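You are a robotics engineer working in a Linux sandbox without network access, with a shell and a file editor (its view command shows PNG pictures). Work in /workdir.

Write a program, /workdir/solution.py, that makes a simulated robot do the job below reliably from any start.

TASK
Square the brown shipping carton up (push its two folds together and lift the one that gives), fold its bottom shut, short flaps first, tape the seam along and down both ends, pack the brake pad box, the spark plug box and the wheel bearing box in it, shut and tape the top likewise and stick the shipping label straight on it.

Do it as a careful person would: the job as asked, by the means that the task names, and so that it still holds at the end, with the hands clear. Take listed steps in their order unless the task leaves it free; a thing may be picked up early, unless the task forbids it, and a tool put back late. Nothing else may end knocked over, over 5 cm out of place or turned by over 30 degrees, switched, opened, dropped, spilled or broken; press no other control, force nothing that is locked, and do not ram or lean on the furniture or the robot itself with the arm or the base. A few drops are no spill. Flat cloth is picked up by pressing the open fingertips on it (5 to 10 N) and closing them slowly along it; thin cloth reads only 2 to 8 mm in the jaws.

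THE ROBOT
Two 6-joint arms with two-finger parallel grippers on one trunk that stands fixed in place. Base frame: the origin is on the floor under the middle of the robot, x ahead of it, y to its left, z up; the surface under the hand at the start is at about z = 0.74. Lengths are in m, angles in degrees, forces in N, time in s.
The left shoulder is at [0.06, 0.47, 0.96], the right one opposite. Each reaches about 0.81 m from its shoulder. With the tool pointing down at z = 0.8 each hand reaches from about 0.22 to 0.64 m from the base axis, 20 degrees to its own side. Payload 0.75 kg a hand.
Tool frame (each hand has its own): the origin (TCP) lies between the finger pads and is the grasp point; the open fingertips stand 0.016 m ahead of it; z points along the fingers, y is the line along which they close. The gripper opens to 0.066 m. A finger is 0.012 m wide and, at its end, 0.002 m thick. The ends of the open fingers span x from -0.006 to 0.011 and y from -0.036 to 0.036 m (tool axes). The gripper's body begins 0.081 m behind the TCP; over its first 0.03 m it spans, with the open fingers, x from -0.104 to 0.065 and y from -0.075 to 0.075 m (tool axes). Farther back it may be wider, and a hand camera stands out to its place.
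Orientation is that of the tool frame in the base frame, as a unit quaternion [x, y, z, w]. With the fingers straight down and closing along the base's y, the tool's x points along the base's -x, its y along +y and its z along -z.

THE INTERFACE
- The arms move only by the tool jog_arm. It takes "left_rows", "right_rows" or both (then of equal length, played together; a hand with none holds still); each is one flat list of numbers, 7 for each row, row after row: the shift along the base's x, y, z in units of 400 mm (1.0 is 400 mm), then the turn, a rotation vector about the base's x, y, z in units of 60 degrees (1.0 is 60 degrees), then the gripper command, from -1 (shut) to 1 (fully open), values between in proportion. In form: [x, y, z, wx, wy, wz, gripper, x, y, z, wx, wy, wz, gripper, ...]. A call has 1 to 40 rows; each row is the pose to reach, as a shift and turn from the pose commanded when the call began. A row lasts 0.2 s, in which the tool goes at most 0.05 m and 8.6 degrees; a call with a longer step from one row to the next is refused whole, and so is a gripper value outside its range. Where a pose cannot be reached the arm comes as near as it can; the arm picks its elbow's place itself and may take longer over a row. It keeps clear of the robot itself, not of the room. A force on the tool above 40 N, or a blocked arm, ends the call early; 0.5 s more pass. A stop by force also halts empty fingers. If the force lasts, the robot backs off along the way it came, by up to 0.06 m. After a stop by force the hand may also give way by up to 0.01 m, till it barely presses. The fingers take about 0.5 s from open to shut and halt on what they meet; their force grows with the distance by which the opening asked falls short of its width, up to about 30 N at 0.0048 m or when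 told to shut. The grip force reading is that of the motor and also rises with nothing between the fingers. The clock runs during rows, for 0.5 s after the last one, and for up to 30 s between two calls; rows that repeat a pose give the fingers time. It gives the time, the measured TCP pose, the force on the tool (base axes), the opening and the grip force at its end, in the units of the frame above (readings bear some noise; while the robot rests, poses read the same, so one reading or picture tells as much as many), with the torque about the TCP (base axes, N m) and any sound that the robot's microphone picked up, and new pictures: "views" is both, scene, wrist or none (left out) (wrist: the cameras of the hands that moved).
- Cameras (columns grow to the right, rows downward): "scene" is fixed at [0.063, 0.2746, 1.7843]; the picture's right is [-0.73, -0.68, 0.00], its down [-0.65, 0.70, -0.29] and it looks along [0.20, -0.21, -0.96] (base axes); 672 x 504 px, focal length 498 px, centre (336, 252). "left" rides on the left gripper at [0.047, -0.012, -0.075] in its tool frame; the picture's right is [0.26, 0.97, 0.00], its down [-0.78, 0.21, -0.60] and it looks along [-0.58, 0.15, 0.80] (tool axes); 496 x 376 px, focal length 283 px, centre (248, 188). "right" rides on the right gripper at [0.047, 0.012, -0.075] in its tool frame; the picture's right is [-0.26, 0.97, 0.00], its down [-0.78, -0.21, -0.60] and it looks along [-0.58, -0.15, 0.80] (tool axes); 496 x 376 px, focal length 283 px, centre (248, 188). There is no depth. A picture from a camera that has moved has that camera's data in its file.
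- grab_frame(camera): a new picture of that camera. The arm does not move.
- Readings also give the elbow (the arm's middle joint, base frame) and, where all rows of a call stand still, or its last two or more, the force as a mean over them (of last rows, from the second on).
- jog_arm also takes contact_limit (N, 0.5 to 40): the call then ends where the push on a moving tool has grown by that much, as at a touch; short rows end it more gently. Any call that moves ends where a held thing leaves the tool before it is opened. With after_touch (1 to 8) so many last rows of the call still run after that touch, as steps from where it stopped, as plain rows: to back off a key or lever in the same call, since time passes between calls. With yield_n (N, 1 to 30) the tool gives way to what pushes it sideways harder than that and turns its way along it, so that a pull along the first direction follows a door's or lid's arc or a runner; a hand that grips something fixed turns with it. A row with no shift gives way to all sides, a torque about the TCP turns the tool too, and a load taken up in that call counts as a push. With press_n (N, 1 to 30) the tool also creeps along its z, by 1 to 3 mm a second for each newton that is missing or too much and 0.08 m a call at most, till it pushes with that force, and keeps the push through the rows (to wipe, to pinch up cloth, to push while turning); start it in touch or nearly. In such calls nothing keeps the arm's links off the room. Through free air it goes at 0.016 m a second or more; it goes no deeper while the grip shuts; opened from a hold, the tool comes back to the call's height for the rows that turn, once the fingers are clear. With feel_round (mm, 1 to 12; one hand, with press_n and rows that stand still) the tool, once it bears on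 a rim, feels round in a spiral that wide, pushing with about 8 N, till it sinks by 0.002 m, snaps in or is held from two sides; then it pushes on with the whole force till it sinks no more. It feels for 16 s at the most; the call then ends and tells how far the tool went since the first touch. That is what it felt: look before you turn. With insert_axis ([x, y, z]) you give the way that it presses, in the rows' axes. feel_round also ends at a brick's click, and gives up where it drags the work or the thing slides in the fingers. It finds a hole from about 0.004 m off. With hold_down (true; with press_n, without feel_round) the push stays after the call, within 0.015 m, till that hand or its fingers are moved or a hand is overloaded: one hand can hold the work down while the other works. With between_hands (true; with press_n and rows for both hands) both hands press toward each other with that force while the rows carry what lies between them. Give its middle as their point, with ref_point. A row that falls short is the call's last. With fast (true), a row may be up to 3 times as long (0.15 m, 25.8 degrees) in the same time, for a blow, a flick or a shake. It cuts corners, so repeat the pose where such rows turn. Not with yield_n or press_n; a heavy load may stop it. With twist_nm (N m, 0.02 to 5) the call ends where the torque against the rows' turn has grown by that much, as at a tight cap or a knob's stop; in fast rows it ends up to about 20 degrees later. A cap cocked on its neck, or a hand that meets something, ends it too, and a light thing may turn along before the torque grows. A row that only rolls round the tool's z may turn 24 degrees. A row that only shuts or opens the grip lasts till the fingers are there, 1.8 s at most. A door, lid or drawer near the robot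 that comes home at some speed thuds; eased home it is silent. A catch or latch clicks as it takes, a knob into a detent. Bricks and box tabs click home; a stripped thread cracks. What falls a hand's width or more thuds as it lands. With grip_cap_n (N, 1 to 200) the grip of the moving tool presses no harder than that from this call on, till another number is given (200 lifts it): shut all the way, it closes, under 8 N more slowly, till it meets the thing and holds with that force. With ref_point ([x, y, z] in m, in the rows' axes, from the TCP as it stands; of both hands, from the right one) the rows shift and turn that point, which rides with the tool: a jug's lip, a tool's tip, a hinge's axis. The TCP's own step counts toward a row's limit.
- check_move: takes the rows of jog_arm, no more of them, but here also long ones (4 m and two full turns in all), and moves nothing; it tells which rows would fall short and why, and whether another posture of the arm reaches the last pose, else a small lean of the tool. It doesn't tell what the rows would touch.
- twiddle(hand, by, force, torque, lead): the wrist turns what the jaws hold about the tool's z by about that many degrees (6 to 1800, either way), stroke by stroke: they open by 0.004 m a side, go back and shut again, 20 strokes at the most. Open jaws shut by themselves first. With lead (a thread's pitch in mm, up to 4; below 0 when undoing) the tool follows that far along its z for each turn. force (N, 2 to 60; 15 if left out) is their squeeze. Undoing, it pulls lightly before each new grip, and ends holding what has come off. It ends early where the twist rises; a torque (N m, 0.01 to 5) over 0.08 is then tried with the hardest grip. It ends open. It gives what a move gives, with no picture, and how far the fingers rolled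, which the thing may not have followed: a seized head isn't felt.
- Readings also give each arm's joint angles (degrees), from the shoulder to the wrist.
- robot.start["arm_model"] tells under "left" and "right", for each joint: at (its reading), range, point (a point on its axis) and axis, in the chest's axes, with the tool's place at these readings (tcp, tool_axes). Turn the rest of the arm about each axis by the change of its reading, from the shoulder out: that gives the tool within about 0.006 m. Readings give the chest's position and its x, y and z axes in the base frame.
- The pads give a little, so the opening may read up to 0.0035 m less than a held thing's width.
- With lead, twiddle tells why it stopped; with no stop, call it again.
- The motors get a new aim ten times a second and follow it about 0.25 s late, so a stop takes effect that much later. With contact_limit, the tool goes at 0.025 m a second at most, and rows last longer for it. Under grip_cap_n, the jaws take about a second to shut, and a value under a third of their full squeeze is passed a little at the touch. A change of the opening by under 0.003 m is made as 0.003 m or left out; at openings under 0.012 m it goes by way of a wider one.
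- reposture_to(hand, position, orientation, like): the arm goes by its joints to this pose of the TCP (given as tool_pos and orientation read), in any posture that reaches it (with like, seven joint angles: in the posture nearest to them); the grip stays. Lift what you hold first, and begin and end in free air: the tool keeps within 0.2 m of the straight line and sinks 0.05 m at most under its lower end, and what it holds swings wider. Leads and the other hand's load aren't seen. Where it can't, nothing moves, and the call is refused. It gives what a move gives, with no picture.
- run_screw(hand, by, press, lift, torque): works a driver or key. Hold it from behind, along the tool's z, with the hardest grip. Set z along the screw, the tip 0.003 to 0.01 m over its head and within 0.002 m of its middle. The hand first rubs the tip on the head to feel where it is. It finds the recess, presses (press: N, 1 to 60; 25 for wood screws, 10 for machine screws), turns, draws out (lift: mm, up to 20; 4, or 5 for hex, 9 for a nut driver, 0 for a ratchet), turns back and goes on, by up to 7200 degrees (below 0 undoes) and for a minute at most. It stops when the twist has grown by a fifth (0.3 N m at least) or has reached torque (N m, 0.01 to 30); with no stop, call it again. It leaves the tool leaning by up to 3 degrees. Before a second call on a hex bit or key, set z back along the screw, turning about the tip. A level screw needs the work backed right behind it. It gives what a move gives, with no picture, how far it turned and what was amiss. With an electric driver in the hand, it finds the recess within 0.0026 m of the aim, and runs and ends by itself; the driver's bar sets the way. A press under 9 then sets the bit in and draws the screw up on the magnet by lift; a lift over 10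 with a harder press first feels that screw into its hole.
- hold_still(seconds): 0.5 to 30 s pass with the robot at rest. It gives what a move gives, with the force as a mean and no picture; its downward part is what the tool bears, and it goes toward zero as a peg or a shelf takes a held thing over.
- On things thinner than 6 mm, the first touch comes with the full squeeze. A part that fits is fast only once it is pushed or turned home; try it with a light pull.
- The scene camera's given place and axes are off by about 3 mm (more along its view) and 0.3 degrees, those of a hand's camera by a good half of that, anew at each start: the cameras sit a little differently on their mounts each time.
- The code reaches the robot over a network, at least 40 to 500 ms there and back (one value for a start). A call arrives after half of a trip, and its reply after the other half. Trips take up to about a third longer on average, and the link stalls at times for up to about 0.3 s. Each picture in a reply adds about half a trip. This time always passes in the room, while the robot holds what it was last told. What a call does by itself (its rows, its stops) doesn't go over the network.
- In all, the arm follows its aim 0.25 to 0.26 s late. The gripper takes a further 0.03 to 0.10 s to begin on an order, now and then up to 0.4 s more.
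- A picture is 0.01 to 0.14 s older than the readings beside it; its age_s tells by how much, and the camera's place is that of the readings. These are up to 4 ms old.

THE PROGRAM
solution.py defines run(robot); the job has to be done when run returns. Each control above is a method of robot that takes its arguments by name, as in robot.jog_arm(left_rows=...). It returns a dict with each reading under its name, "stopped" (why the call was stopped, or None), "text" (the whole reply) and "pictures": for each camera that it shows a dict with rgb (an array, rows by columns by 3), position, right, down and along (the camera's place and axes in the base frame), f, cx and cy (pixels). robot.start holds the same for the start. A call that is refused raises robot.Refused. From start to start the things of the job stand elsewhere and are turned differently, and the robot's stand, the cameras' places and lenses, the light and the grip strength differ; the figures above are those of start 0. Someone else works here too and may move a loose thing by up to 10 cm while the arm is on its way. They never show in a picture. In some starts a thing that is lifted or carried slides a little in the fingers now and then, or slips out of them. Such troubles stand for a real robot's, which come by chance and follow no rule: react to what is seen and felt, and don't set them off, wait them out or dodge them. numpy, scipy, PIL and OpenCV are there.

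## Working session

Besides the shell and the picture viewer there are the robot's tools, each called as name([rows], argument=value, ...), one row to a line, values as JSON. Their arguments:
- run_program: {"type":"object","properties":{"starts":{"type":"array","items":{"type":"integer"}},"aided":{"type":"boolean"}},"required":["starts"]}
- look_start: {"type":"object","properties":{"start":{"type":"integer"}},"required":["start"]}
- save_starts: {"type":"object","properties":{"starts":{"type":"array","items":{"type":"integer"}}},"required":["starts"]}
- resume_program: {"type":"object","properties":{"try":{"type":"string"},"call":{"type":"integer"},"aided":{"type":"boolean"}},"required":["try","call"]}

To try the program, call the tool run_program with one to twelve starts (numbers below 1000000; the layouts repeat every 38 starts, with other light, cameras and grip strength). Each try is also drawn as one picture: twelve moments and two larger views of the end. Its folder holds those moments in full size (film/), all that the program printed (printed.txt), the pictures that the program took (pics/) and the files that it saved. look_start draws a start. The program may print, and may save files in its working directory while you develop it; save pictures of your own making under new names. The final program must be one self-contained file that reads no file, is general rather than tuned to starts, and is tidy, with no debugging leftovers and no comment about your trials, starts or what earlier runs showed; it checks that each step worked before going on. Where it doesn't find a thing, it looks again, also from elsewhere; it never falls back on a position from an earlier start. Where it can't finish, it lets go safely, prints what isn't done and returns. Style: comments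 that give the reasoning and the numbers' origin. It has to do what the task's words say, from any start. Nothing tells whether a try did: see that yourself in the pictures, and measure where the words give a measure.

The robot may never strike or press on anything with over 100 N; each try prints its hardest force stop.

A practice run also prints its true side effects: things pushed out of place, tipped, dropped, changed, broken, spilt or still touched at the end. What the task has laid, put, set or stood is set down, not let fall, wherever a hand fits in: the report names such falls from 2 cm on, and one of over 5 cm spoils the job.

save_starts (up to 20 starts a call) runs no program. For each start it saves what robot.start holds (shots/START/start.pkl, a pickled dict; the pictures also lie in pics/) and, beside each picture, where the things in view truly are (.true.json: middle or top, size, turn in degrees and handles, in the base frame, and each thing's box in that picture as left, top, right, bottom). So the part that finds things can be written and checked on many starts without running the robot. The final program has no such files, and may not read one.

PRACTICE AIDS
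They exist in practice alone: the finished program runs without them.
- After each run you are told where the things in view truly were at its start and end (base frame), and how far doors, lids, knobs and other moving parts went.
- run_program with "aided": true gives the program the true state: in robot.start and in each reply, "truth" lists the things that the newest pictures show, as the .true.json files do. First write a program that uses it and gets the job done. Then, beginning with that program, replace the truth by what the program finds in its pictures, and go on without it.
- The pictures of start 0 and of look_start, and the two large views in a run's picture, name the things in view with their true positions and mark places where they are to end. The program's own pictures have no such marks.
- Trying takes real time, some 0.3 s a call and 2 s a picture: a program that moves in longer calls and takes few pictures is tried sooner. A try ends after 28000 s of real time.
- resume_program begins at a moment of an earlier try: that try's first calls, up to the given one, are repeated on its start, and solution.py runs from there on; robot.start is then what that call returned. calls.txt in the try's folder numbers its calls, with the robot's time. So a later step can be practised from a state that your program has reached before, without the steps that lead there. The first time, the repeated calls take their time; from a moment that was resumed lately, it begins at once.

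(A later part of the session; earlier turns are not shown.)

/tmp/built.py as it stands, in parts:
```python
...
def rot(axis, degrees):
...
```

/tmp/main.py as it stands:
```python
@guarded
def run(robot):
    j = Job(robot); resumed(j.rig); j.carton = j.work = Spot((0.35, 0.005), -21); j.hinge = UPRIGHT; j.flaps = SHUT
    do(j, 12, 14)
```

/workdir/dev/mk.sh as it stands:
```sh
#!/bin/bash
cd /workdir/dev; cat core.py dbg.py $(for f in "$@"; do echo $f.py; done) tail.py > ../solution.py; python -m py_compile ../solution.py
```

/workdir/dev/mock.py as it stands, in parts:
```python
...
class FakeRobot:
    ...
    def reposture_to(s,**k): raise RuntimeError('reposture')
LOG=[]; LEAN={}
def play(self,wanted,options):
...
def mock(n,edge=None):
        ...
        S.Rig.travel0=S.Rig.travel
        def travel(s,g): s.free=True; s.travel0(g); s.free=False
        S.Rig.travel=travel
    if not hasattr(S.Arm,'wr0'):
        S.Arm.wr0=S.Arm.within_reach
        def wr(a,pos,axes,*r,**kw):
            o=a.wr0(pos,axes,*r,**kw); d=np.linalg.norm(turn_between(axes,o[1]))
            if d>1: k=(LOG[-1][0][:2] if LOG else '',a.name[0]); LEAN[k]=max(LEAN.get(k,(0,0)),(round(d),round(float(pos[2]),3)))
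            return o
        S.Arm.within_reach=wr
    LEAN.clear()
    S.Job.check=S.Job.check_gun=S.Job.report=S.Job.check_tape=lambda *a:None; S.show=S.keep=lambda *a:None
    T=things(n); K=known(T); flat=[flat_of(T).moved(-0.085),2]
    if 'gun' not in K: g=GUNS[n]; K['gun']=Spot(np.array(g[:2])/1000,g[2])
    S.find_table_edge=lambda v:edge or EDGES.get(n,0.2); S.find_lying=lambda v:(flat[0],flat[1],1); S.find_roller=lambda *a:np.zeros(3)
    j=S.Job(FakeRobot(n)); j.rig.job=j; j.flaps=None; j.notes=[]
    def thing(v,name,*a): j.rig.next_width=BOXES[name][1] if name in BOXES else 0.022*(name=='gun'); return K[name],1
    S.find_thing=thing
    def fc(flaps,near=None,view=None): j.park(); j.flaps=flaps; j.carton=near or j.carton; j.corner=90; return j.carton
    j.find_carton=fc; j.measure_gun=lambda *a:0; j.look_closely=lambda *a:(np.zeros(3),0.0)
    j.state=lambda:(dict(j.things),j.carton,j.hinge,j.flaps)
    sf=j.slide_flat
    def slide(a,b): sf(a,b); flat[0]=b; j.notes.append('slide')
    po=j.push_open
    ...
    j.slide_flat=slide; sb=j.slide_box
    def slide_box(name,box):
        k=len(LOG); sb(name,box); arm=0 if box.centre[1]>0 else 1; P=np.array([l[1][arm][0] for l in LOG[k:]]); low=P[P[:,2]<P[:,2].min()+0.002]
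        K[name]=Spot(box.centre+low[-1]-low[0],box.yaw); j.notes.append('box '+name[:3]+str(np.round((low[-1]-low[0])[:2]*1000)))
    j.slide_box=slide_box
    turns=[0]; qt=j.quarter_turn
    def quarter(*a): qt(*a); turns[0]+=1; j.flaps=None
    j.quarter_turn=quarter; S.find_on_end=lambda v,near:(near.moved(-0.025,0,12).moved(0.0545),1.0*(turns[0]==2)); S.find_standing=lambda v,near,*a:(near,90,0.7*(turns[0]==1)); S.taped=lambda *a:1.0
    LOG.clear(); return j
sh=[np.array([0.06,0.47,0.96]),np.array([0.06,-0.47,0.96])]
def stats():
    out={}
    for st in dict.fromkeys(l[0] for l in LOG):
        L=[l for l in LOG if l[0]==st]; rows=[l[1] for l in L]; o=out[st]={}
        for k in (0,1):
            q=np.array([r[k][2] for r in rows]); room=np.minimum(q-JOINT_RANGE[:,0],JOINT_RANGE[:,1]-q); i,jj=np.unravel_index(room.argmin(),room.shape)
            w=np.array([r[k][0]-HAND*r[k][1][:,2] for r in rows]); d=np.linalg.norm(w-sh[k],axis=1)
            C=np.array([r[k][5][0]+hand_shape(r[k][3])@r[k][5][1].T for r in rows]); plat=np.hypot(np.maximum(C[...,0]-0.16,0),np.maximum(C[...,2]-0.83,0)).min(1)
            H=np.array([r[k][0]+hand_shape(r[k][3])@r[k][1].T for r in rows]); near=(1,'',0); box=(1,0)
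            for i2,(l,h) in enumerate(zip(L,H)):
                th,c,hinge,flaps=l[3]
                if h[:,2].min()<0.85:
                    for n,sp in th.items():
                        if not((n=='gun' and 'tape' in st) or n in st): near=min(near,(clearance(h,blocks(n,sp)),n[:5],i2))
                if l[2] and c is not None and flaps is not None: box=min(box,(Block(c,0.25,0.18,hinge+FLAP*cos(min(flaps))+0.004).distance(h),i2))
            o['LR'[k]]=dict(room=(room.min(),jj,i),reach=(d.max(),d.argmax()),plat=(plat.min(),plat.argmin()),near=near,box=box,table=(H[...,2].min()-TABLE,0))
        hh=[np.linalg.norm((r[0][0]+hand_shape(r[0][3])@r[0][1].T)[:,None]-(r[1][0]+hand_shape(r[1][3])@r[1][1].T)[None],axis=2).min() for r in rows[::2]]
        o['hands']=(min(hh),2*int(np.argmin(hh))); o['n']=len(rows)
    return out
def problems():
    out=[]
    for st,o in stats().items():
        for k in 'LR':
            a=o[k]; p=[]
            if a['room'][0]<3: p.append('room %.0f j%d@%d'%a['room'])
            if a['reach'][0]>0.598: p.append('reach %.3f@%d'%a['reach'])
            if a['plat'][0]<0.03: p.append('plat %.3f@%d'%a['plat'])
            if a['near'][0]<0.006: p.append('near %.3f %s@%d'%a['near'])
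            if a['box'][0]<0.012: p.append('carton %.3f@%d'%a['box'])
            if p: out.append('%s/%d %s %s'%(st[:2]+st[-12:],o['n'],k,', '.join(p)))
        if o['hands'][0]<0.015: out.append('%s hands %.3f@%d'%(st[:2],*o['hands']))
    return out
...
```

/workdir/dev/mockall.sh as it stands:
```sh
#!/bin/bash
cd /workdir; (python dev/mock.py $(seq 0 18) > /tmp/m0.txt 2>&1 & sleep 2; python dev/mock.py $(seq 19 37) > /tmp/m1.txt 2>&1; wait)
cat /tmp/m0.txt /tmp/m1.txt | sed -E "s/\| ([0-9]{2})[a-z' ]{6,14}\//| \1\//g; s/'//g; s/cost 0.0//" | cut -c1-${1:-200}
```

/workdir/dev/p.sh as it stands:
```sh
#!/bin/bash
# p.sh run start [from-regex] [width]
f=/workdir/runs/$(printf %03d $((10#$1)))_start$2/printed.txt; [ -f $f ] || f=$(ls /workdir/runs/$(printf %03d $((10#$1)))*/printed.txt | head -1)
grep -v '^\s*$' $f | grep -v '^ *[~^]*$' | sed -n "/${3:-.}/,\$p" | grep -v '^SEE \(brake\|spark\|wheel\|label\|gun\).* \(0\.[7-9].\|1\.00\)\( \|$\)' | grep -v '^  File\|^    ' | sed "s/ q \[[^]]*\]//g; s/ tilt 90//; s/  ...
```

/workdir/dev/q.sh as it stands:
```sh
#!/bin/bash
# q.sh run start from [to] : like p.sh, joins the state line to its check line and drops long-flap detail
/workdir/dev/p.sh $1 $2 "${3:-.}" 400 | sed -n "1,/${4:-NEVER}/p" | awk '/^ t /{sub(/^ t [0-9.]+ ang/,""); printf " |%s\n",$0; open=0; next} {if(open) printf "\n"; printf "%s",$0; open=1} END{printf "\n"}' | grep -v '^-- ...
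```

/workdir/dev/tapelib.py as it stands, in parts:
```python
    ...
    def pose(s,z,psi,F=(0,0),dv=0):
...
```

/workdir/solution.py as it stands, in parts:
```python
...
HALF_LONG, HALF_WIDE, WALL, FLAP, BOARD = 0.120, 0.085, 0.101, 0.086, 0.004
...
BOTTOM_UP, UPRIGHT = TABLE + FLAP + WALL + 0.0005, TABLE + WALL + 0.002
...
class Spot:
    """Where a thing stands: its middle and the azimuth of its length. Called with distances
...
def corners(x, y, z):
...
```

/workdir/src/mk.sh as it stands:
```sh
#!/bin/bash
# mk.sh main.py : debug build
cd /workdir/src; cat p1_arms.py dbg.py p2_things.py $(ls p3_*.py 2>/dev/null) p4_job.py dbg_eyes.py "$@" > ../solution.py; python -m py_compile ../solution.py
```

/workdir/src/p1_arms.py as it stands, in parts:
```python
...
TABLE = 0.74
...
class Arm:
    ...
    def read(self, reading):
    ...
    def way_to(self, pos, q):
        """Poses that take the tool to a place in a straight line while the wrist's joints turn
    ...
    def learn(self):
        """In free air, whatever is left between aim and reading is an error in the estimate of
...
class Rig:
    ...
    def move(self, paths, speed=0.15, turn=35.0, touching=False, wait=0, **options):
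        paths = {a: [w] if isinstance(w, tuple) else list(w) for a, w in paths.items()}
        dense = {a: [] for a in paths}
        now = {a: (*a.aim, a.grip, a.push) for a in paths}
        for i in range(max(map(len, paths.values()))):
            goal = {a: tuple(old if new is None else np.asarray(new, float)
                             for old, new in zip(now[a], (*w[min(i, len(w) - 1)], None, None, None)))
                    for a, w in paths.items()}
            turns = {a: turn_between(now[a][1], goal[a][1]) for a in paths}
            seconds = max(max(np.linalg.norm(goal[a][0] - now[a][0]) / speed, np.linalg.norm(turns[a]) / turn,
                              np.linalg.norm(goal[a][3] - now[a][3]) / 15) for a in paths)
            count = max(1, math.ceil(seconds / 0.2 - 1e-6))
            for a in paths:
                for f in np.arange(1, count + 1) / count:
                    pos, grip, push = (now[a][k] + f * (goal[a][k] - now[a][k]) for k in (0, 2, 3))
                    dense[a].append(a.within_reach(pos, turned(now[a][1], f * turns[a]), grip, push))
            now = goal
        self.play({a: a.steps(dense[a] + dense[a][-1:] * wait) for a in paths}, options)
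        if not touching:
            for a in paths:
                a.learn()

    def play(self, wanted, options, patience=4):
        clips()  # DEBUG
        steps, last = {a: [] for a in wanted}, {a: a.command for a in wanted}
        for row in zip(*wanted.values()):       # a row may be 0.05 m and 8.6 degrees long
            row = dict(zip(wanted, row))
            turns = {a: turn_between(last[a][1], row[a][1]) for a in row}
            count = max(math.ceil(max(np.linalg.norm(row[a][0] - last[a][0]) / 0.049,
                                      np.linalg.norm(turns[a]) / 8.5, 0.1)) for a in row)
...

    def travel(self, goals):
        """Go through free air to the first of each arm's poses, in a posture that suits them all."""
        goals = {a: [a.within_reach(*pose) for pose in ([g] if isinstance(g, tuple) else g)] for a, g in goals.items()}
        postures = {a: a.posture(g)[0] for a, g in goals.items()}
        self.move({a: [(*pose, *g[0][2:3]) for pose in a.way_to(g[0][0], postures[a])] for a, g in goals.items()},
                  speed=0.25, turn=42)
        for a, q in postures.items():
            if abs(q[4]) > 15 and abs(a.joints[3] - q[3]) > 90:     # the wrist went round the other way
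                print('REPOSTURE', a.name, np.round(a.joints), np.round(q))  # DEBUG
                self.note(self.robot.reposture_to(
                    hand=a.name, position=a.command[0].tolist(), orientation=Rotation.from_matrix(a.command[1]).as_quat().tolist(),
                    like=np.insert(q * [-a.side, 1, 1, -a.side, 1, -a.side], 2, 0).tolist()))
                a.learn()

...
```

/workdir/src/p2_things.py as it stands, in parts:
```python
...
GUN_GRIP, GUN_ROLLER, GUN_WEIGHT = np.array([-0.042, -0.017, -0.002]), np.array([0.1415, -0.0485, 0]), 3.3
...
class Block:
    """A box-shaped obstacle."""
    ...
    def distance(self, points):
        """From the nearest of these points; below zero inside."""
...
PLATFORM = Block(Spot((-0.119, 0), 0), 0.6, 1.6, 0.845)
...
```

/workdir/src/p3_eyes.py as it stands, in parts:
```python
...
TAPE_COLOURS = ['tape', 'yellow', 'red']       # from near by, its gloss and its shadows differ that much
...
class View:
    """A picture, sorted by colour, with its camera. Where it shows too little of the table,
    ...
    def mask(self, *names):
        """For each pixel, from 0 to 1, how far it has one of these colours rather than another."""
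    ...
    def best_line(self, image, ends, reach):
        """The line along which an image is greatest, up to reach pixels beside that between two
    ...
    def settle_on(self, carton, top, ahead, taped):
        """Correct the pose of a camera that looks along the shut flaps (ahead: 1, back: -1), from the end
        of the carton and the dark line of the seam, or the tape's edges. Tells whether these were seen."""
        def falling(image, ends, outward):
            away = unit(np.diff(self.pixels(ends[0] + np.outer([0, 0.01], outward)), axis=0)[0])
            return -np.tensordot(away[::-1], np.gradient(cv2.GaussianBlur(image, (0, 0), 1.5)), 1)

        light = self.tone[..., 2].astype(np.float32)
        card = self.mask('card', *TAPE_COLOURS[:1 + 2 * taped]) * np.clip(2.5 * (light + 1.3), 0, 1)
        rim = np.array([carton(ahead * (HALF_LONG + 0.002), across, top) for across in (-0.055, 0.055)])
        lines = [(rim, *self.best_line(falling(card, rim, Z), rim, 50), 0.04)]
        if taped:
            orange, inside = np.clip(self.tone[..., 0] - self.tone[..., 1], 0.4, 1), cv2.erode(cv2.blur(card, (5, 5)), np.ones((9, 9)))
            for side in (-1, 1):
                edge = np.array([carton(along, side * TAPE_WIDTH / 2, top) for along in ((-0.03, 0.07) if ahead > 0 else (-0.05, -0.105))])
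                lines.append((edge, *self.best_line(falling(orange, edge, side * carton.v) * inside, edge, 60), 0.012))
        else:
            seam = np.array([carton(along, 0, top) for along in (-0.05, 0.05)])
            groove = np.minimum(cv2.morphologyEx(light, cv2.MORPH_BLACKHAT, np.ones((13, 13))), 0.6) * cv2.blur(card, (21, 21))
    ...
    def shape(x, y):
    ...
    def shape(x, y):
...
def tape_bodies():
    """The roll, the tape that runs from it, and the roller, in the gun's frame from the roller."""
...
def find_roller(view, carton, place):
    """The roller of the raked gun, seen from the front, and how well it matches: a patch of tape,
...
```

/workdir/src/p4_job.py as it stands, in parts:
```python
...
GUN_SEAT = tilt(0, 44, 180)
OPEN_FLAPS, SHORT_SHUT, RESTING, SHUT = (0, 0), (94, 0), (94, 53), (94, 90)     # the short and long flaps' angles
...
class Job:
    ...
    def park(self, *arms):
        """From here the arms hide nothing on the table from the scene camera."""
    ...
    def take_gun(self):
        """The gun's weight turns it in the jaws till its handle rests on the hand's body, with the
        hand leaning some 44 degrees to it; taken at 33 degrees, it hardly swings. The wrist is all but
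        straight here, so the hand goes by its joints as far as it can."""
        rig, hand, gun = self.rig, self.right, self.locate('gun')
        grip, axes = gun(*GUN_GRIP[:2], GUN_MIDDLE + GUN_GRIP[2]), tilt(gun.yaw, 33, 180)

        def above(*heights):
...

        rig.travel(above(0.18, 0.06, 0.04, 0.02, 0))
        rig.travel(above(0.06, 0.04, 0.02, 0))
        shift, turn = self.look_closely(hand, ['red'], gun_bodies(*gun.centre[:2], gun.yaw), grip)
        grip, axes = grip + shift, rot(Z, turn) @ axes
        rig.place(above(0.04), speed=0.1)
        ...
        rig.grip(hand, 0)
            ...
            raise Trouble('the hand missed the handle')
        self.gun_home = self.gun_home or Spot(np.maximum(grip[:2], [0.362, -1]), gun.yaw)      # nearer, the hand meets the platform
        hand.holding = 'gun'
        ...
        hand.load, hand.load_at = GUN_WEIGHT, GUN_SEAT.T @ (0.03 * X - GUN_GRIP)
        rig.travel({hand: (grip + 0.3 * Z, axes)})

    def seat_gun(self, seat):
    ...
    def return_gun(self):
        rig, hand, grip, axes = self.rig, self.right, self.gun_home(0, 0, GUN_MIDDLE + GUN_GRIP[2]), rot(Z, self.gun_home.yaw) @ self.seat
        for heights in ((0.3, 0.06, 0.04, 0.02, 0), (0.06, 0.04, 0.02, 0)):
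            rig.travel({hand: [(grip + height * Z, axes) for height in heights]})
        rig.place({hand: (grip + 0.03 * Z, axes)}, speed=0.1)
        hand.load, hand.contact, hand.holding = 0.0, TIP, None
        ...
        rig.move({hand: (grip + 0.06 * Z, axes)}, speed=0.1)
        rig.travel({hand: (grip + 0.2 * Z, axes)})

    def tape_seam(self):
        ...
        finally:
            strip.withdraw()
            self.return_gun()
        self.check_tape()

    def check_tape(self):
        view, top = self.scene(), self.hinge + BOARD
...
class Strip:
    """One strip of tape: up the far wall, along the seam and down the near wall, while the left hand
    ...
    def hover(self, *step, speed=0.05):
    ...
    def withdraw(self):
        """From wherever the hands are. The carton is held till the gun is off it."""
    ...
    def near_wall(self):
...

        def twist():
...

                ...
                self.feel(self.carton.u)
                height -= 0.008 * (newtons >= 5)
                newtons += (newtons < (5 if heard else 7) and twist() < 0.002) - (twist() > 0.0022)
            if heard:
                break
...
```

```bash
cd /workdir && python - <<'E'
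p='src/p1_arms.py'; s=open(p).read()
s=s.replace('''    def travel(self, goals):
        """Go through free air to the first of each arm's poses, in a posture that suits them all."""''','''    def travel(self, goals, above=0.0):
        """Go through free air to the first of each arm's poses, in a posture that suits them all.
        The hand may roll right round on the way; it has done so when it is that far above the pose."""''')
s=s.replace('''        self.move({a: [(*pose, *g[0][2:3]) for pose in a.way_to(g[0][0], postures[a])] for a, g in goals.items()},
                  speed=0.25, turn=42)
        for a, q in postures.items():''','''
        def go(height):
            self.move({a: [(*pose, *g[0][2:3]) for pose in a.way_to(g[0][0] + height * Z, postures[a])] for a, g in goals.items()},
                      speed=0.25, turn=42)

        go(above)
        for a, q in postures.items():''')
s=s.replace('''                a.learn()

    def place(''','''                a.learn()
        if above:
            go(0)

    def hoist(self, arm, height):
        """Raise a hand by the shoulder and elbow alone."""
        self.move({arm: arm.way_to(arm.aim[0] + height * Z, arm.joints)}, speed=0.2)

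    def place(''')
open(p,'w').write(s)
p='src/p4_job.py'; s=open(p).read()
s=s.replace('''        rig.travel(above(0.18, 0.06, 0.04, 0.02, 0))
        rig.travel(above(0.06, 0.04, 0.02, 0))
''','''        rig.travel(above(0.06, 0.04, 0.02, 0), 0.14)
''').replace("        rig.travel({hand: (grip + 0.3 * Z, axes)})\n","        rig.hoist(hand, 0.26)\n")
s=s.replace('''        for heights in ((0.3, 0.06, 0.04, 0.02, 0), (0.06, 0.04, 0.02, 0)):
            rig.travel({hand: [(grip + height * Z, axes) for height in heights]})
''','''        rig.travel({hand: [(grip + height * Z, axes) for height in (0.06, 0.04, 0.02, 0)]}, 0.26)
''').replace("        rig.travel({hand: (grip + 0.2 * Z, axes)})\n","        rig.hoist(hand, 0.14)\n")
s=s.replace('''            strip.withdraw()
            self.return_gun()
''','''            strip.withdraw()
            self.check('withdrawn', 'scene', 'gun')  # DEBUG
            self.return_gun()
            self.check('returned', 'scene', 'gun')  # DEBUG
''')
open(p,'w').write(s)
p='dev/mock.py'; s=open(p).read()
s=s.replace("def travel(s,g): s.free=True; s.travel0(g); s.free=False","def travel(s,*g): s.free=True; s.travel0(*g); s.free=False")
s=s.replace("S.find_roller=lambda *a:np.zeros(3)","S.Strip.sight_ahead=lambda s:s.hover(0.125,0.04,0) or 0; S.Strip.view=lambda *a:0; S.find_roller=lambda v,c,p:(p-SWING*c.v*(len(LOG)>SW[0]+60 and not SW.__setitem__(0,len(LOG))),1)")
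s=s.replace("LOG=[]; LEAN={}","LOG=[]; LEAN={}; SW=[0]; SWING=float(os.environ.get('SWING',0))")
s=s.replace("LOG.clear(); return j","LOG.clear(); SW[0]=0; return j")
s=s.replace("j=S.Job(FakeRobot(n)); j.rig.job=j; j.flaps=None;","j=S.Job(FakeRobot(n)); j.rig.job=j; j.flaps=None; S.Job.seat=None;")
s=s.replace("def fc(flaps,near=None,view=None): j.park(); j.flaps=flaps;","def fc(flaps,near=None,view=None): j.park(); j.flaps=RESTING if flaps==SHORT_SHUT and False else flaps or RESTING;")
s=s.replace("""            o['LR'[k]]=dict(""","""            gun=(1,0)
            for i2,(l,r) in enumerate(zip(L,rows)):
                th,c,hinge,flaps=l[3]
                if k and r[k][4] and l[2]:
                    Gp=r[k][0]+(np.vstack([np.vstack(tape_bodies())[::4]+GUN_ROLLER,[[-0.153,-0.017,0]]])-GUN_GRIP)@(r[k][1]@GUN_SEAT.T).T
                    gun=min(gun,(min(Block(c,0.25,0.18,hinge+0.055).distance(Gp),Gp[:,2].min()-TABLE,PLATFORM.distance(Gp)),i2))
            o['LR'[k]]=dict(gun=gun,""")
s=s.replace("""            if p: out.append('%s/%d""","""            if a['gun'][0]<0.025: p.append('GUN %.3f@%d'%a['gun'])
            if p: out.append('%s/%d""")
open(p,'w').write(s)
E
grep -n "self.flaps" src/p4_job.py; cat dev/mockall.sh; src/mk.sh /tmp/main.py; time python dev/mock.py 7 14
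```

```text
19:        self.hinge, self.flaps = BOTTOM_UP, RESTING
407:        carton = self.find_carton(self.flaps)
#!/bin/bash
cd /workdir; (python dev/mock.py $(seq 0 18) > /tmp/m0.txt 2>&1 & sleep 2; python dev/mock.py $(seq 19 37) > /tmp/m1.txt 2>&1; wait)
cat /tmp/m0.txt /tmp/m1.txt | sed -E "s/\| ([0-9]{2})[a-z' ]{6,14}\//| \1\//g; s/'//g; s/cost 0.0//" | cut -c1-${1:-200}
7 | 412 | ['slide', 'cost 0.000', "EXC 4 TypeError('numpy boolean subtract, the `-` operator, is not supported, use the bitwise_xor, the `^` operator, or the logical_xor function instead.')"] | 01r:9@1.06 02r:9@1.06 04r:12@1.24 04l:6@1.03 | 04e the bottom/599 L carton -0.045@395
14 | 412 | ['slide', 'cost 0.000', "EXC 4 TypeError('numpy boolean subtract, the `-` operator, is not supported, use the bitwise_xor, the `^` operator, or the logical_xor function instead.')"] | 01r:9@1.06 02r:9@1.06 04r:12@1.24 04l:6@1.03 | 04e the bottom/596 L carton -0.045@402
real	0m19.281s
user	0m18.603s
sys	0m0.140s
```

```bash
cd /workdir && python - <<'E'
p='src/p4_job.py'; s=open(p).read()
s=s.replace('''                height -= 0.008 * (newtons >= 5)
                newtons += (newtons < (5 if heard else 7) and twist() < 0.002) - (twist() > 0.0022)
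''','''                if newtons >= 5 or twist() > 0.0016:
                    height -= 0.008
                if twist() > 0.0022:
                    newtons = max(newtons - 1, 4)
                elif newtons < (5 if heard else 7):
                    newtons += 1
''')
open(p,'w').write(s)
p='dev/mock.py'; s=open(p).read()
s=s.replace("j.flaps=RESTING if flaps==SHORT_SHUT and False else flaps or RESTING;","j.flaps=flaps or RESTING;")
s=s.replace("    LEAN.clear()\n","""    LEAN.clear()
    if not hasattr(S.Strip,'seam0'):
        S.Strip.seam0=S.Strip.seam
        def seam(s): s.job.flaps=SHUT; s.seam0()
        S.Strip.seam=seam
""",1)
s=s.replace("def fc(flaps,near=None,view=None): j.park(); j.flaps=flaps or RESTING;","def fc(flaps,near=None,view=None): j.park(); j.flaps=RESTING if 'tape' in j.rig.stage else flaps;")
open(p,'w').write(s)
E
src/mk.sh /tmp/main.py; time SWING=0.025 dev/mockall.sh 330 | sed -E 's/ 0[0-2][lr]:[0-9]+@[0-9.]+//g; s/\[.*cost[^]]*\]//' | grep -oE '^[0-9]+ \| [0-9]+|EXC[^]]*|(04|12)[^|]*' | tr '\n' '|' | sed -E 's/\|([0-9]+ \| [0-9]+)/\n\1/g' | cut -c1-220
```

```text
0 | 1048|04 04r:12@1.24 04l:6@1.03 08l:7@0.98 |04/644 R GUN 0.020@619 |12/644 R plat 0.026@468, GUN 0.011@397 |128 
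1 | 1047|04r:12@1.24 04l:6@1.03 08l:7@0.98 |04/651 R plat 0.024@86, GUN 0.020@626 |04 label@260 |12/651 R plat 0.024@90, GUN 0.011@398 |128 
2 | 1001|04r:12@1.24 04l:6@1.03 08l:7@0.98 |04/643 R GUN 0.020@618 |12/643 R plat 0.026@467, GUN 0.011@396 |128 
3 | 1017|04r:12@1.24 04l:6@1.03 08l:7@0.98 |04/625 R GUN 0.020@600 |12/624 R plat 0.026@450, GUN 0.011@379 |129 
4 | 995|04r:12@1.24 04l:6@1.03 08l:7@0.98 |04/645 R GUN 0.020@620 |12/645 R plat 0.026@461, GUN 0.011@390 |123 
5 | 974|04r:12@1.24 04l:6@1.03 08l:7@0.98 |04/655 R GUN 0.020@630 |12/653 R plat 0.026@470, GUN 0.011@399 |122 
6 | 1014|04r:12@1.24 04l:6@1.03 08l:7@0.98 |04/625 R GUN 0.020@600 |12/625 R plat 0.026@451, GUN 0.011@380 |12 L carton 0.002@203 |12 R carton -0.006@295
7 | 995|04r:12@1.24 04l:6@1.03 08l:7@0.98 |04/644 R GUN 0.020@619 |04 label@34 |12/643 R plat 0.026@460, GUN 0.011@389 |126 
8 | 1016|04r:12@1.24 04l:6@1.03 08l:7@0.98 |04/633 R GUN 0.020@608 |12/635 R plat 0.026@456, GUN 0.011@385 |128 
9 | 997|04r:12@1.24 04l:6@1.03 08l:7@0.98 |04/621 R GUN 0.020@596 |12/620 R plat 0.026@447, GUN 0.011@376 
10 | 1034|04r:12@1.24 04l:6@1.03 08l:7@0.98 |04 |04/661 R plat 0.026@88, GUN 0.020@636 |04 label@260 |12/660 R plat 0.026@92, GUN 0.011@403 |128 
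11 | 998|04r:12@1.24 04l:6@1.03 08l:7@0.98 |04/632 R GUN 0.020@607 |04 |12/631 R plat 0.026@451, GUN 0.011@380 |123 
12 | 992|04r:12@1.24 04l:6@1.03 08l:7@0.98 |04/627 R GUN 0.020@602 |12/626 R plat 0.026@451, GUN 0.011@380 
13 | 1014|04r:12@1.24 04l:6@1.03 08l:7@0.98 |04/620 R GUN 0.020@595 |12/620 R plat 0.026@447, GUN 0.011@376 |125 
14 | 1000|04r:12@1.24 04l:6@1.03 08l:7@0.98 |04/644 R GUN 0.020@619 |12/644 R plat 0.026@467, GUN 0.011@396 
15 | 1003|04 04r:12@1.24 04l:6@1.03 08l:7@0.98 |04 label@202 |04/638 R plat 0.027@86, GUN 0.020@613 |12/637 R plat 0.026@459, GUN 0.011@388 |129 
16 | 996|04r:12@1.24 04l:6@1.03 08l:7@0.98 |04/631 R GUN 0.020@606 |12/631 R plat 0.026@454, GUN 0.011@383 
17 | 1014|04r:12@1.24 04l:6@1.03 08l:7@0.98 |04/622 R GUN 0.020@597 |12/622 R plat 0.026@449, GUN 0.011@378 |126 
18 | 1000|04r:12@1.24 04l:6@1.03 08l:4@0.98 |04/640 R plat 0.024@86, GUN 0.020@615 |12/639 R plat 0.024@90, GUN 0.011@390 |129 
19 | 995|04r:20@1.24 04l:10@1.00 08l:13@0.98 10r:8@0.98 12r:6@1.15 12l:4@0.94 13r:6@0.95 |12 L near 0.002 spark@157 |04/627 R GUN 0.020@602 |12/634 R plat 0.027@455, GUN 0.020@609 |127 
20 | 980|04r:12@1.24 04l:6@1.03 08l:7@0.98 |04/622 R GUN 0.020@597 |12/621 R plat 0.026@443, GUN 0.011@372 |121 
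21 | 1039|04r:12@1.24 04l:6@1.03 08l:7@0.98 |04/640 R plat 0.024@86, GUN 0.020@615 |12/639 R plat 0.024@90, GUN 0.011@390 |129 
22 | 997|04r:12@1.24 04l:6@1.03 08l:7@0.98 |04/627 R GUN 0.020@602 |12/626 R plat 0.026@451, GUN 0.011@380 
23 | 1000|04r:12@1.24 04l:6@1.03 08l:7@0.98 |04/635 R GUN 0.020@610 |12/634 R plat 0.026@454, GUN 0.011@383 |123 
24 | 1027|12.]] |04r:12@1.24 04l:6@1.03 08l:7@0.98 |04/660 R near 0.005 wheel@647, GUN 0.020@635 |12/659 R plat 0.026@475, GUN 0.011@404 |126 
25 | 901|EXC 13 Halted(a hand does not get to its place)"|04r:12@1.24 04l:6@1.03 08l:7@0.98 13l:6@1.02 |04/615 R GUN 0.020@590 |12/617 R plat 0.026@443, GUN 0.011@372 
26 | 996|04r:12@1.24 04l:6@1.03 08l:7@0.98 |04/627 R GUN 0.020@602 |12/626 R plat 0.026@452, GUN 0.011@381 
27 | 998|04r:12@1.24 04l:6@1.03 08l:7@0.98 |04/648 R GUN 0.020@623 |12/649 R plat 0.026@467, GUN 0.011@396 |127 
28 | 969|04r:12@1.24 04l:6@1.03 08l:7@0.98 |04/627 R GUN 0.020@602 |12/626 R plat 0.026@451, GUN 0.011@380 |128 
29 | 992|04r:12@1.24 04l:6@1.03 08l:7@0.98 |04/631 R GUN 0.020@606 |12/633 R plat 0.026@452, GUN 0.011@381 |125 
30 | 1017|04r:12@1.24 04l:6@1.03 08l:7@0.98 |04/640 R GUN 0.020@615 |12/642 R plat 0.026@457, GUN 0.011@386 
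31 | 984|04r:12@1.24 04l:6@1.03 08l:7@0.98 |04/621 R GUN 0.020@596 |12/620 R plat 0.026@447, GUN 0.011@376 |125 
32 | 1001|04r:12@1.24 04l:6@1.03 08l:7@0.98 |04/648 R GUN 0.020@623 |12/648 R plat 0.026@472, GUN 0.011@401 |125 
33 | 990|04r:12@1.24 04l:6@1.03 08l:7@0.98 |04/620 R GUN 0.020@595 |12/620 R plat 0.026@447, GUN 0.011@376 
34 | 966|04r:12@1.24 04l:6@1.03 08l:7@0.98 |04/627 R GUN 0.020@602 |12/627 R plat 0.026@448, GUN 0.011@377 |124 
35 | 906|EXC 13 Halted(a hand does not get to its place)"|04r:12@1.24 04l:6@1.03 08l:7@0.98 13l:13@0.82 |04/637 R GUN 0.020@612 |12/636 R plat 0.026@455, GUN 0.011@384 
36 | 990|04r:12@1.24 04l:6@1.03 08l:7@0.98 |04/629 R GUN 0.020@604 |12/629 R plat 0.026@454, GUN 0.011@383 |127 
37 | 994|04r:12@1.24 04l:6@1.03 08l:7@0.98 |04/627 R GUN 0.020@602 |12/626 R plat 0.026@451, GUN 0.011@380 |
real	6m29.450s
user	11m41.034s
sys	0m0.634s
```

```bash
cd /workdir && python - <<'E'
p='src/p4_job.py'; s=open(p).read()
s=s.replace("[0.362, -1]), gun.yaw)","[0.362, -1]), gun.yaw + turn)").replace("rot(Z, self.gun_home.yaw) @ self.seat","rot(Z, self.gun_home.yaw) @ GUN_SEAT")
open(p,'w').write(s)
E
src/mk.sh /tmp/main.py
```

```text
(no output)
```

resume_program(try="094_start7", call=526, aided=true)

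```text
start 7: the program ran to its end; ended at 1418 s after 95 calls; force stops 0; side effects: none; picture: runs/097_start7/film.png
truly, at the start (base frame, m): brown shipping carton middle [0.458, 0.055, 0.742], turned -90.0 degrees; brake pad box middle [0.442, 0.303, 0.755], turned 40.0 degrees; brown shipping carton inside top [0.413, 0.055, 0.828], turned -90.0 degrees; spark plug box middle [0.332, 0.224, 0.752], turned 38.0 degrees; wheel bearing box middle [0.323, -0.34, 0.752], turned -84.0 degrees; shipping label middle [0.543, 0.305, 0.815], turned -90.0 degrees; brown shipping carton back bottom flap middle [0.364, -0.115, 0.752], turned to 0.0 degrees (shut 90.0, open 0.0); brown shipping carton back wall middle [0.458, -0.115, 0.752], turned to 178.0 degrees (shut 90.0, open 0.0); brown shipping carton front bottom flap middle [0.364, 0.055, 0.742], turned to 0.0 degrees (shut 90.0, open 0.0); brown shipping carton left bottom flap middle [0.368, 0.09, 0.749], turned to 0.0 degrees (shut 90.0, open 0.0); brown shipping carton left wall middle [0.458, 0.09, 0.749], turned to 2.0 degrees (shut 90.0, open 0.0); brown shipping carton back top flap middle [0.552, -0.115, 0.752], turned to 0.0 degrees (shut 90.0, open 0.0); label feeder middle [0.569, 0.305, 0.777], turned -90.0 degrees; brown shipping carton left top flap middle [0.548, 0.09, 0.749], turned to 0.0 degrees (shut 90.0, open 0.0); brown shipping carton front top flap middle [0.552, 0.055, 0.742], turned to 0.0 degrees (shut 90.0, open 0.0); red tape gun middle [0.482, -0.381, 0.769], turned 10.0 degrees
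truly, at the end (base frame, m): brown shipping carton middle [0.334, -0.086, 0.792], turned 156.0 degrees; shipping label middle [0.543, 0.305, 0.815], turned -90.0 degrees; red tape gun middle [0.5, -0.282, 0.769], turned -14.0 degrees; brown shipping carton left top flap middle [0.438, -0.039, 0.838], turned to 91.2 degrees (shut 90.0, open 0.0); brown shipping carton front top flap middle [0.352, -0.046, 0.843], turned to 89.9 degrees (shut 90.0, open 0.0); brown shipping carton left wall middle [0.478, -0.055, 0.792], turned to 87.9 degrees (shut 90.0, open 0.0); brown shipping carton back top flap middle [0.382, 0.036, 0.843], turned to 90.4 degrees (shut 90.0, open 0.0); brown shipping carton right top flap middle [0.296, 0.029, 0.836], turned to 94.4 degrees (shut 90.0, open 0.0); brown shipping carton back wall middle [0.4, 0.075, 0.792], turned to 92.1 degrees (shut 90.0, open 0.0); brown shipping carton right wall middle [0.256, 0.045, 0.792], turned to 87.9 degrees (shut 90.0, open 0.0)
truly, parts that move: brown shipping carton back bottom flap turns from 90 (shut) to 0 (open) degrees: 0 at the start, 0 to 0 on the way, 0 at the end; brown shipping carton back wall turns from 90 (shut) to 0 (open) degrees: 178 at the start, 92.1 to 178 on the way, 92.1 at the end; brown shipping carton front bottom flap turns from 90 (shut) to 0 (open) degrees: 0 at the start, 0 to 0 on the way, 0 at the end; brown shipping carton left bottom flap turns from 90 (shut) to 0 (open) degrees: 0 at the start, 0 to 0 on the way, 0 at the end; brown shipping carton left wall turns from 90 (shut) to 0 (open) degrees: 2 at the start, 2 to 87.9 on the way, 87.9 at the end; brown shipping carton back top flap turns from 90 (shut) to 0 (open) degrees: 0 at the start, 0 to 90.4 on the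 way, 90.4 at the end; brown shipping carton left top flap turns from 90 (shut) to 0 (open) degrees: 0 at the start, 0 to 91.2 on the way, 91.2 at the end; brown shipping carton front top flap turns from 90 (shut) to 0 (open) degrees: 0 at the start, 0 to 90 on the way, 89.9 at the end
```

```bash
cd /workdir && W=130 dev/q.sh 097 7 | sed -E 's/\| F [^|]*\|//' | grep -v '^CLIP'
```

```text
===== tape the top 1227.4
SEE carton (.3560,.0006,-23.7) .87 corner 91.4
close [12. 8. -2.] [-.7 -1.6 2.1] .69
-- sight | rol 124 0 40  TRUE 124 21 52 psi -0 hv -19 t100 box 12 -2 w21.9 o 0 0 0
seam [-7. -15. -2.] [-.5 -.2 2.1] [.13 .04] 2.3
seam [-1. 1. 3.] [.7 .5 4. ] [.13 .04 .03] 1.8
close [-15. 8. -22.] [0. 9.3 0. ] .75
-- sight | rol 116 9 27  TRUE 111 3 37 psi -0 hv -2 t90 box 13 0 w21.9 o 0 0 0
seam [1. 4. 0.] [.6 -.2 3.2] [.13 .05] .9
seam [-1. 1. 3.] [1. .2 3.8] [.13 .05 .02] 1.6
close [1. -6. -2.] [0. 2.3 0. ] .62
-- 136 -47 0 -3 | rol 138 16 -58  TRUE 138 3 -50 psi 2 hv 8 t89 w21.9 r o 0 -1 0
-- 131 30 3 | rol 126 11 13  TRUE 120 -6 21 psi 2 hv 5 t87 w21.9 r o -1 0 0
-- 102 30 9 | rol 98 20 20  TRUE 93 0 26 psi 8 hv -5 t91 w21.9 o 0 0 0
-- 100 8 9 -1 9 | rol 92 28 4  TRUE 87 -1 10 psi 8 hv -1 t90 w21.9 r o 2 0 0
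-- 80 8 9 -2 9 | rol 73 24 4  TRUE 68 -7 10 psi 9 hv -2 t89 w21.9 r o 1 0 0
-- 55 8 9 -2 9 | rol 44 20 4  TRUE 38 -11 10 psi 8 hv -2 t88 w21.9 r o 0 0 0
-- 0 8 9 -2 9 | rol -12 20 4  TRUE -20 -14 10 psi 8 hv -1 t88 w21.9 rr o 0 0 0
-- -50 8 9 -2 9 | rol -61 21 5  TRUE -70 -10 10 psi 7 hv 0 t88 w21.9 r o 1 0 0
-- -85 8 9 -2 9 | rol -96 20 5  TRUE -108 -10 10 psi 7 hv -1 t88 w21.9 r o 0 0 0
-- -95 7 9 -1 9 | rol -97 20 6  TRUE -110 -9 11 psi 7 hv -1 t88 w21.9 o 0 -1 0
-- -102 7 9 -1 9 | rol -103 20 6  TRUE -116 -11 10 psi 7 hv -0 t88 w21.9 o 0 0 0
-- -109 7 9 -1 9 | rol -120 13 -6  TRUE -131 -17 -1 psi 7 hv -0 t86 w21.9 o -1 0 0
-- -135 14 9 | rol -124 14 12  TRUE -135 -18 16 psi 8 hv -5 t87 w21.9 o 0 0 0
-- -160 14 63 | rol -151 16 18  TRUE -157 -25 13 psi 61 hv 12 t83 w21.9 o 1 1 1
-- back | rol -149 15 12  TRUE -154 -26 10 psi 62 hv 16 t82 box 12 -2 w21.9 o 0 0 0
seam [5. -9. 6.] [8.7 .6 1.6] [.12 .04 .07] 3.6
roller [-160. -33. 1.] .75
-- back | rol -153 15 29  TRUE -152 18 24 psi 62 hv 4 t89 box 12 -2 w21.9 o 0 0 0
seam [51. -10. 10.] [-4.7 -2.2 4.2] [.11 .04 .08] 9.6
-- withdrawn l [0 -1 0] F [-2 -2 -2] r [0 0 0] F [0 1 -6] | None [.334, -.086, .792] 156 {backT 90, frontT 90, leftT 91} [(red t, 
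-- returned l [0 -1 0] F [-1 -2 -2] r [0 0 0] F [2 2 -3] | 87.9 [.334, -.086, .792] 156 {backT 90, frontT 90, leftT 91, rightT 94}
line 423, in run
<run_path>.Trouble: the seam is not where it should be
```

```bash
cd /workdir/runs/097_start7; ls fit* | tr '\n' ' '; python ../../dev/mont.py -c 2 -s 1.4 $(ls fit*.jpg | tail -2)
```

```text
fit01.jpg fit02.jpg fit03.jpg fit04.jpg fit05.jpg fit06.jpg fit07.jpg fit08.jpg fit09.jpg fit10.jpg (1388, 526)
```

View /tmp/m.png

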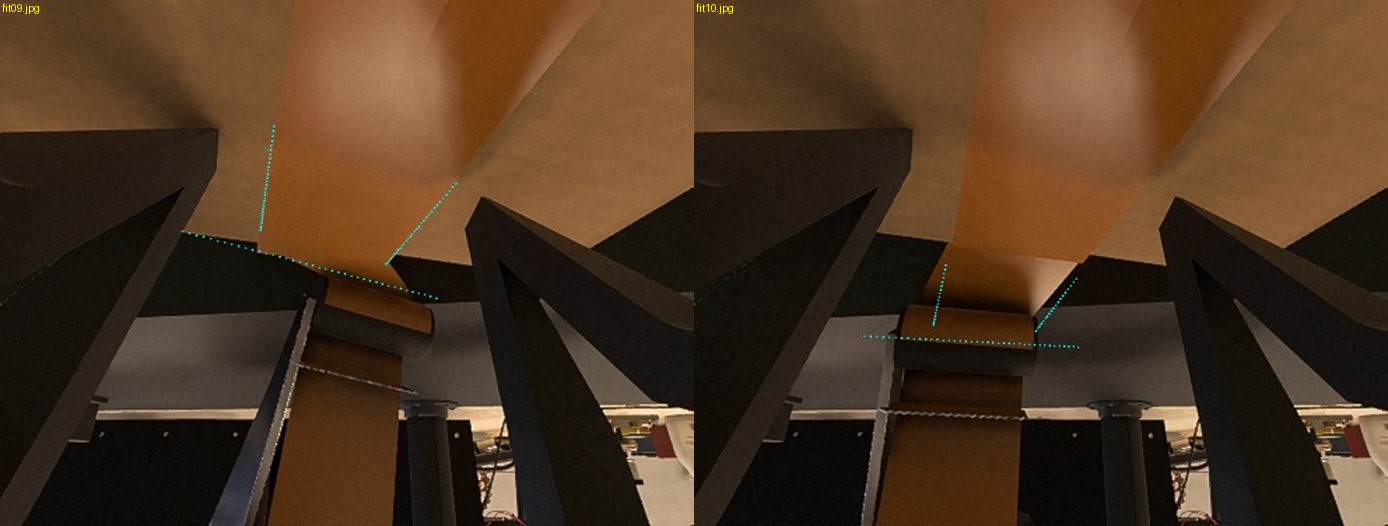

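```bash
cd /workdir && python - <<'E'
p='src/p3_eyes.py'; s=open(p).read()
s=s.replace('''        card = self.mask('card', *TAPE_COLOURS[:1 + 2 * taped]) * np.clip(2.5 * (light + 1.3), 0, 1)
''','''        bare, card = (self.mask(*colours) * np.clip(2.5 * (light + 1.3), 0, 1) for colours in (['card'], ['card', *TAPE_COLOURS]))
''').replace("self.best_line(falling(card, rim, Z), rim, 50), 0.04)]","self.best_line(falling(card if ahead > 0 else bare, rim, Z), rim, 40), 0.025)]")
open(p,'w').write(s)
E
src/mk.sh /tmp/main.py
cat > /tmp/v3.py <<'E'
import sys, pickle, os, json, glob; os.chdir('/tmp')
exec(open('/workdir/solution.py').read())
def load(f):
    d=json.load(open(f[:-3]+'json')); d['rgb']=cv2.imread(f)[...,::-1]; return d
top=UPRIGHT+BOARD
for f,ahead,c in [(f,-1,Spot((.356,.0006),-23.7)) for f in sorted(glob.glob('/workdir/runs/097_start7/pics/*left.png'))[-2:]]+[(f'/workdir/runs/094_start7/pics/{n}_left.png',-1,Spot((.3523,.0032),-23.5)) for n in (510,514)]:
    card = corners(np.arange(-3, 4) * 0.006 - (0.02 if ahead > 0 else 0.06), [-0.034, -0.03, 0.03, 0.034], [top])
    v=View(load(f), c.centre+card@c.axes.T); print(v.settle_on(c,top,ahead,True), end=' ')
    p,m=find_roller(v,c,c(-0.16,0,top+0.014)); print((p-c(0,0,top))@c.axes,m)
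E
python /tmp/v3.py
```

```text
seam [-9. 10.  1.] [-0.6  4.5  1.2] [0.1  0.04 0.07] 2.5
True [-0.16  -0.029  0.01 ] 0.83840436
seam [-9. 11.  1.] [-0.7  4.7  1.6] [0.1  0.04 0.08] 2.5
True [-0.16   0.014  0.022] 0.7972689
seam [-7.  6.  1.] [-0.5  4.6  1.6] [0.1  0.04 0.06] 1.8
True [-0.16  -0.022  0.014] 0.7274043
seam [-8.  7.  1.] [-1.   4.6  1.9] [0.1  0.04 0.08] 2.0
True [-0.16   0.002  0.015] 0.9002321
```

resume_program(try="094_start7", call=526, aided=true)

```text
start 7: the program ran to its end; ended at 1544 s after 156 calls; force stops 0; side effects: none; picture: runs/098_start7/film.png
truly, at the start (base frame, m): brown shipping carton middle [0.458, 0.055, 0.742], turned -90.0 degrees; brake pad box middle [0.442, 0.303, 0.755], turned 40.0 degrees; brown shipping carton inside top [0.413, 0.055, 0.828], turned -90.0 degrees; spark plug box middle [0.332, 0.224, 0.752], turned 38.0 degrees; wheel bearing box middle [0.323, -0.34, 0.752], turned -84.0 degrees; shipping label middle [0.543, 0.305, 0.815], turned -90.0 degrees; brown shipping carton back bottom flap middle [0.364, -0.115, 0.752], turned to 0.0 degrees (shut 90.0, open 0.0); brown shipping carton back wall middle [0.458, -0.115, 0.752], turned to 178.0 degrees (shut 90.0, open 0.0); brown shipping carton front bottom flap middle [0.364, 0.055, 0.742], turned to 0.0 degrees (shut 90.0, open 0.0); brown shipping carton left bottom flap middle [0.368, 0.09, 0.749], turned to 0.0 degrees (shut 90.0, open 0.0); brown shipping carton left wall middle [0.458, 0.09, 0.749], turned to 2.0 degrees (shut 90.0, open 0.0); brown shipping carton back top flap middle [0.552, -0.115, 0.752], turned to 0.0 degrees (shut 90.0, open 0.0); label feeder middle [0.569, 0.305, 0.777], turned -90.0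 degrees; brown shipping carton left top flap middle [0.548, 0.09, 0.749], turned to 0.0 degrees (shut 90.0, open 0.0); brown shipping carton front top flap middle [0.552, 0.055, 0.742], turned to 0.0 degrees (shut 90.0, open 0.0); red tape gun middle [0.482, -0.381, 0.769], turned 10.0 degrees
truly, at the end (base frame, m): brown shipping carton middle [0.333, -0.083, 0.792], turned 157.0 degrees; shipping label middle [0.381, 0.038, 0.845], turned -114.0 degrees
truly, parts that move: brown shipping carton back bottom flap turns from 90 (shut) to 0 (open) degrees: 0 at the start, 0 to 0 on the way, 0 at the end; brown shipping carton back wall turns from 90 (shut) to 0 (open) degrees: 178 at the start, 92.1 to 178 on the way, 92.1 at the end; brown shipping carton front bottom flap turns from 90 (shut) to 0 (open) degrees: 0 at the start, 0 to 0 on the way, 0 at the end; brown shipping carton left bottom flap turns from 90 (shut) to 0 (open) degrees: 0 at the start, 0 to 0 on the way, 0 at the end; brown shipping carton left wall turns from 90 (shut) to 0 (open) degrees: 2 at the start, 2 to 87.9 on the way, 87.9 at the end; brown shipping carton back top flap turns from 90 (shut) to 0 (open) degrees: 0 at the start, 0 to 90.4 on the way, 90.3 at the end; brown shipping carton left top flap turns from 90 (shut) to 0 (open) degrees: 0 at the start, 0 to 91.2 on the way, 90.4 at the end; brown shipping carton front top flap turns from 90 (shut) to 0 (open) degrees: 0 at the start, 0 to 90 on the way, 89.9 at the end
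```

```bash
cd /workdir && W=130 dev/q.sh 098 7 | sed -E 's/\| F [^|]*\|//; s/ o [-0-9 ]+$//' | grep -v '^CLIP\|^seam'
```

```text
===== tape the top 1227.4
SEE carton (.3560,.0006,-23.7) .87 corner 91.4
close [11. 7. -2.] [-.9 -1.6 2. ] .68
-- sight | rol 123 -1 39  TRUE 124 18 51 psi 0 hv -20 t100 box 10 0 w21.9
close [-15. 1. -16.] [0. 9.9 0. ] .73
-- sight | rol 124 16 26  TRUE 119 7 35 psi -0 hv 4 t90 box 11 1 w21.9
close [2. -2. -4.] [0. 1.8 0. ] .67
-- 136 -47 0 -3 | rol 138 20 -58  TRUE 138 3 -49 psi 1 hv 10 t88 w21.9
-- 136 -45 0 -5 | rol 129 20 -58  TRUE 140 4 -50 psi 4 hv 13 t88 w22.4 r
-- 131 30 3 | rol 129 15 13  TRUE 126 -4 20 psi 3 hv 6 t87 w21.9 r
-- 102 30 9 | rol 101 23 20  TRUE 97 2 26 psi 8 hv -4 t91 w21.9
-- 100 8 9 -1 9 | rol 97 29 4  TRUE 91 -2 10 psi 8 hv 2 t89 w21.9 r
-- 80 8 9 -2 9 | rol 76 27 4  TRUE 72 -6 10 psi 9 hv 0 t89 w21.9 r
-- 55 8 9 -2 9 | rol 48 22 3  TRUE 42 -10 10 psi 8 hv 0 t88 w21.9 r
-- 0 8 9 -2 9 | rol -8 22 4  TRUE -14 -11 10 psi 8 hv -0 t87 w21.9 rr
-- -50 8 9 -2 9 | rol -56 22 5  TRUE -63 -10 9 psi 8 hv 0 t88 w21.9 r
-- -85 8 9 -2 9 | rol -93 22 5  TRUE -102 -11 10 psi 7 hv 0 t88 w21.9 r
-- -95 7 9 -1 9 | rol -94 22 6  TRUE -102 -10 9 psi 8 hv 0 t88 w21.9
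-- -102 7 9 -1 9 | rol -104 22 6  TRUE -113 -11 10 psi 7 hv -0 t88 w21.9
-- -109 7 9 -1 9 | rol -109 21 6  TRUE -128 -17 1 psi 7 hv 0 t86 w21.9
-- -116 7 9 -1 9 | rol -122 14 -6  TRUE -131 -18 -1 psi 7 hv -0 t86 w21.9
-- -135 14 9 | rol -128 17 13  TRUE -140 -16 17 psi 7 hv -4 t87 w21.9
-- -160 14 63 | rol -155 18 20  TRUE -159 -25 17 psi 62 hv 14 t82 w21.9
-- back | rol -152 17 11  TRUE -158 -26 8 psi 62 hv 17 t82 box 10 0 w21.9
roller [-160. -27. 9.] .86
-- back | rol -155 19 18  TRUE -153 13 12 psi 62 hv 6 t88 box 10 0 w21.9
roller [-160. 8. 11.] .86
-- -136 -6 63 3 | rol -134 18 -7  TRUE -135 9 -18 psi 60 hv 5 t88 w22.1
-- -136 -6 63 4 | rol -134 17 -7  TRUE -134 10 -18 psi 60 hv 5 t88 w22.1
-- -136 -6 63 5 | rol -128 17 -5  TRUE -134 8 -23 psi 57 hv 7 t88 w22.8 r
-- -136 -14 63 5 | rol -124 16 -14  TRUE -134 7 -35 psi 56 hv 7 t88 w23.1
-- -136 -22 63 5 | rol -124 18 -18  TRUE -134 9 -39 psi 55 hv 7 t89 w23.1
-- -136 -30 63 5 | rol -124 19 -24  TRUE -135 9 -45 psi 55 hv 7 t89 w23.1 r
-- -136 -38 63 5 | rol -124 18 -33  TRUE -133 8 -54 psi 56 hv 6 t89 w23.1 sr
-- -166 -46 35 | rol -153 18 -44  TRUE -174 12 -56 psi 28 hv 4 t91 w23.1
-- withdrawn l [0 0 0] F [-2 -2 -3] r [0 0 0] F [0 1 -8] | 87.9 [.333, -.084, .792] 156 {backT 90, frontT 90, leftT 91} [(red t, [
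-- returned l [0 0 0] F [-3 -3 -3] r [0 0 0] F [3 4 -1] | 87.9 [.333, -.084, .792] 156 {backT 90, frontT 90, leftT 91, rightT 94} 
SEE carton (.3610,-.0057,-23.8) .87 corner 91.3
strip 1
strip 1
===== stick the label on 1452.2
SEE carton (.3610,-.0056,-23.8) .86 corner 91.3
close [1. -6. 1.] [.7 -.2 -2.8] .96
-- lifted l [1 0 2] F [0 0 -3] r [0 0 0] F [-2 1 -3] | 87.9 [.333, -.084, .792] 156 {backT 90, frontT 90, leftT 91, rightT 94} [(s
-- hover l [0 0 0] F [0 1 -4] r [0 0 0] F [-3 2 -3] | 87.9 [.333, -.084, .792] 156 {backT 90, frontT 90, leftT 91, rightT 94} [(sh
-- dab l [0 -1 -1] F [2 0 1] r [2 3 5] F [1 1 5] | 87.9 [.333, -.084, .792] 156 {backT 90, frontT 90, rightT 94} [(shipp, [.392, .
-- wiped l [0 1 5] F [0 0 -3] r [2 4 7] F [-1 -1 13] | 87.9 [.333, -.083, .792] 157 {backT 90, frontT 90, leftT 91, rightT 94} [(s
-- wiped l [4 3 2] F [0 0 -4] r [3 4 7] F [-1 0 12] | 87.9 [.333, -.083, .792] 157 {backT 90, frontT 90, leftT 90, rightT 94} [(sh
-- end l [0 0 0] F [-2 -2 -4] r [0 0 0] F [-2 2 -4] | None [.333, -.083, .792] 157 [(shipp, [.381, .038, .845], -114.0, 0)]
```

```bash
cd /workdir/runs/098_start7; f=$(ls pics/*scene.png | tail -1); python - $f <<'E'
import cv2,sys,glob
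im=cv2.imread(sys.argv[1]); a=cv2.resize(im[190:370,230:410],None,fx=4,fy=4,interpolation=cv2.INTER_CUBIC)
f=cv2.imread('film.png'); h=f.shape[0]; b=f[int(h*0.6):]; b=cv2.resize(b,None,fx=720/b.shape[0],fy=720/b.shape[0])
import numpy as np; cv2.imwrite('/tmp/m.png',np.hstack([a,b[:720,b.shape[1]//2:]]))
E
```

```text
(no output)
```

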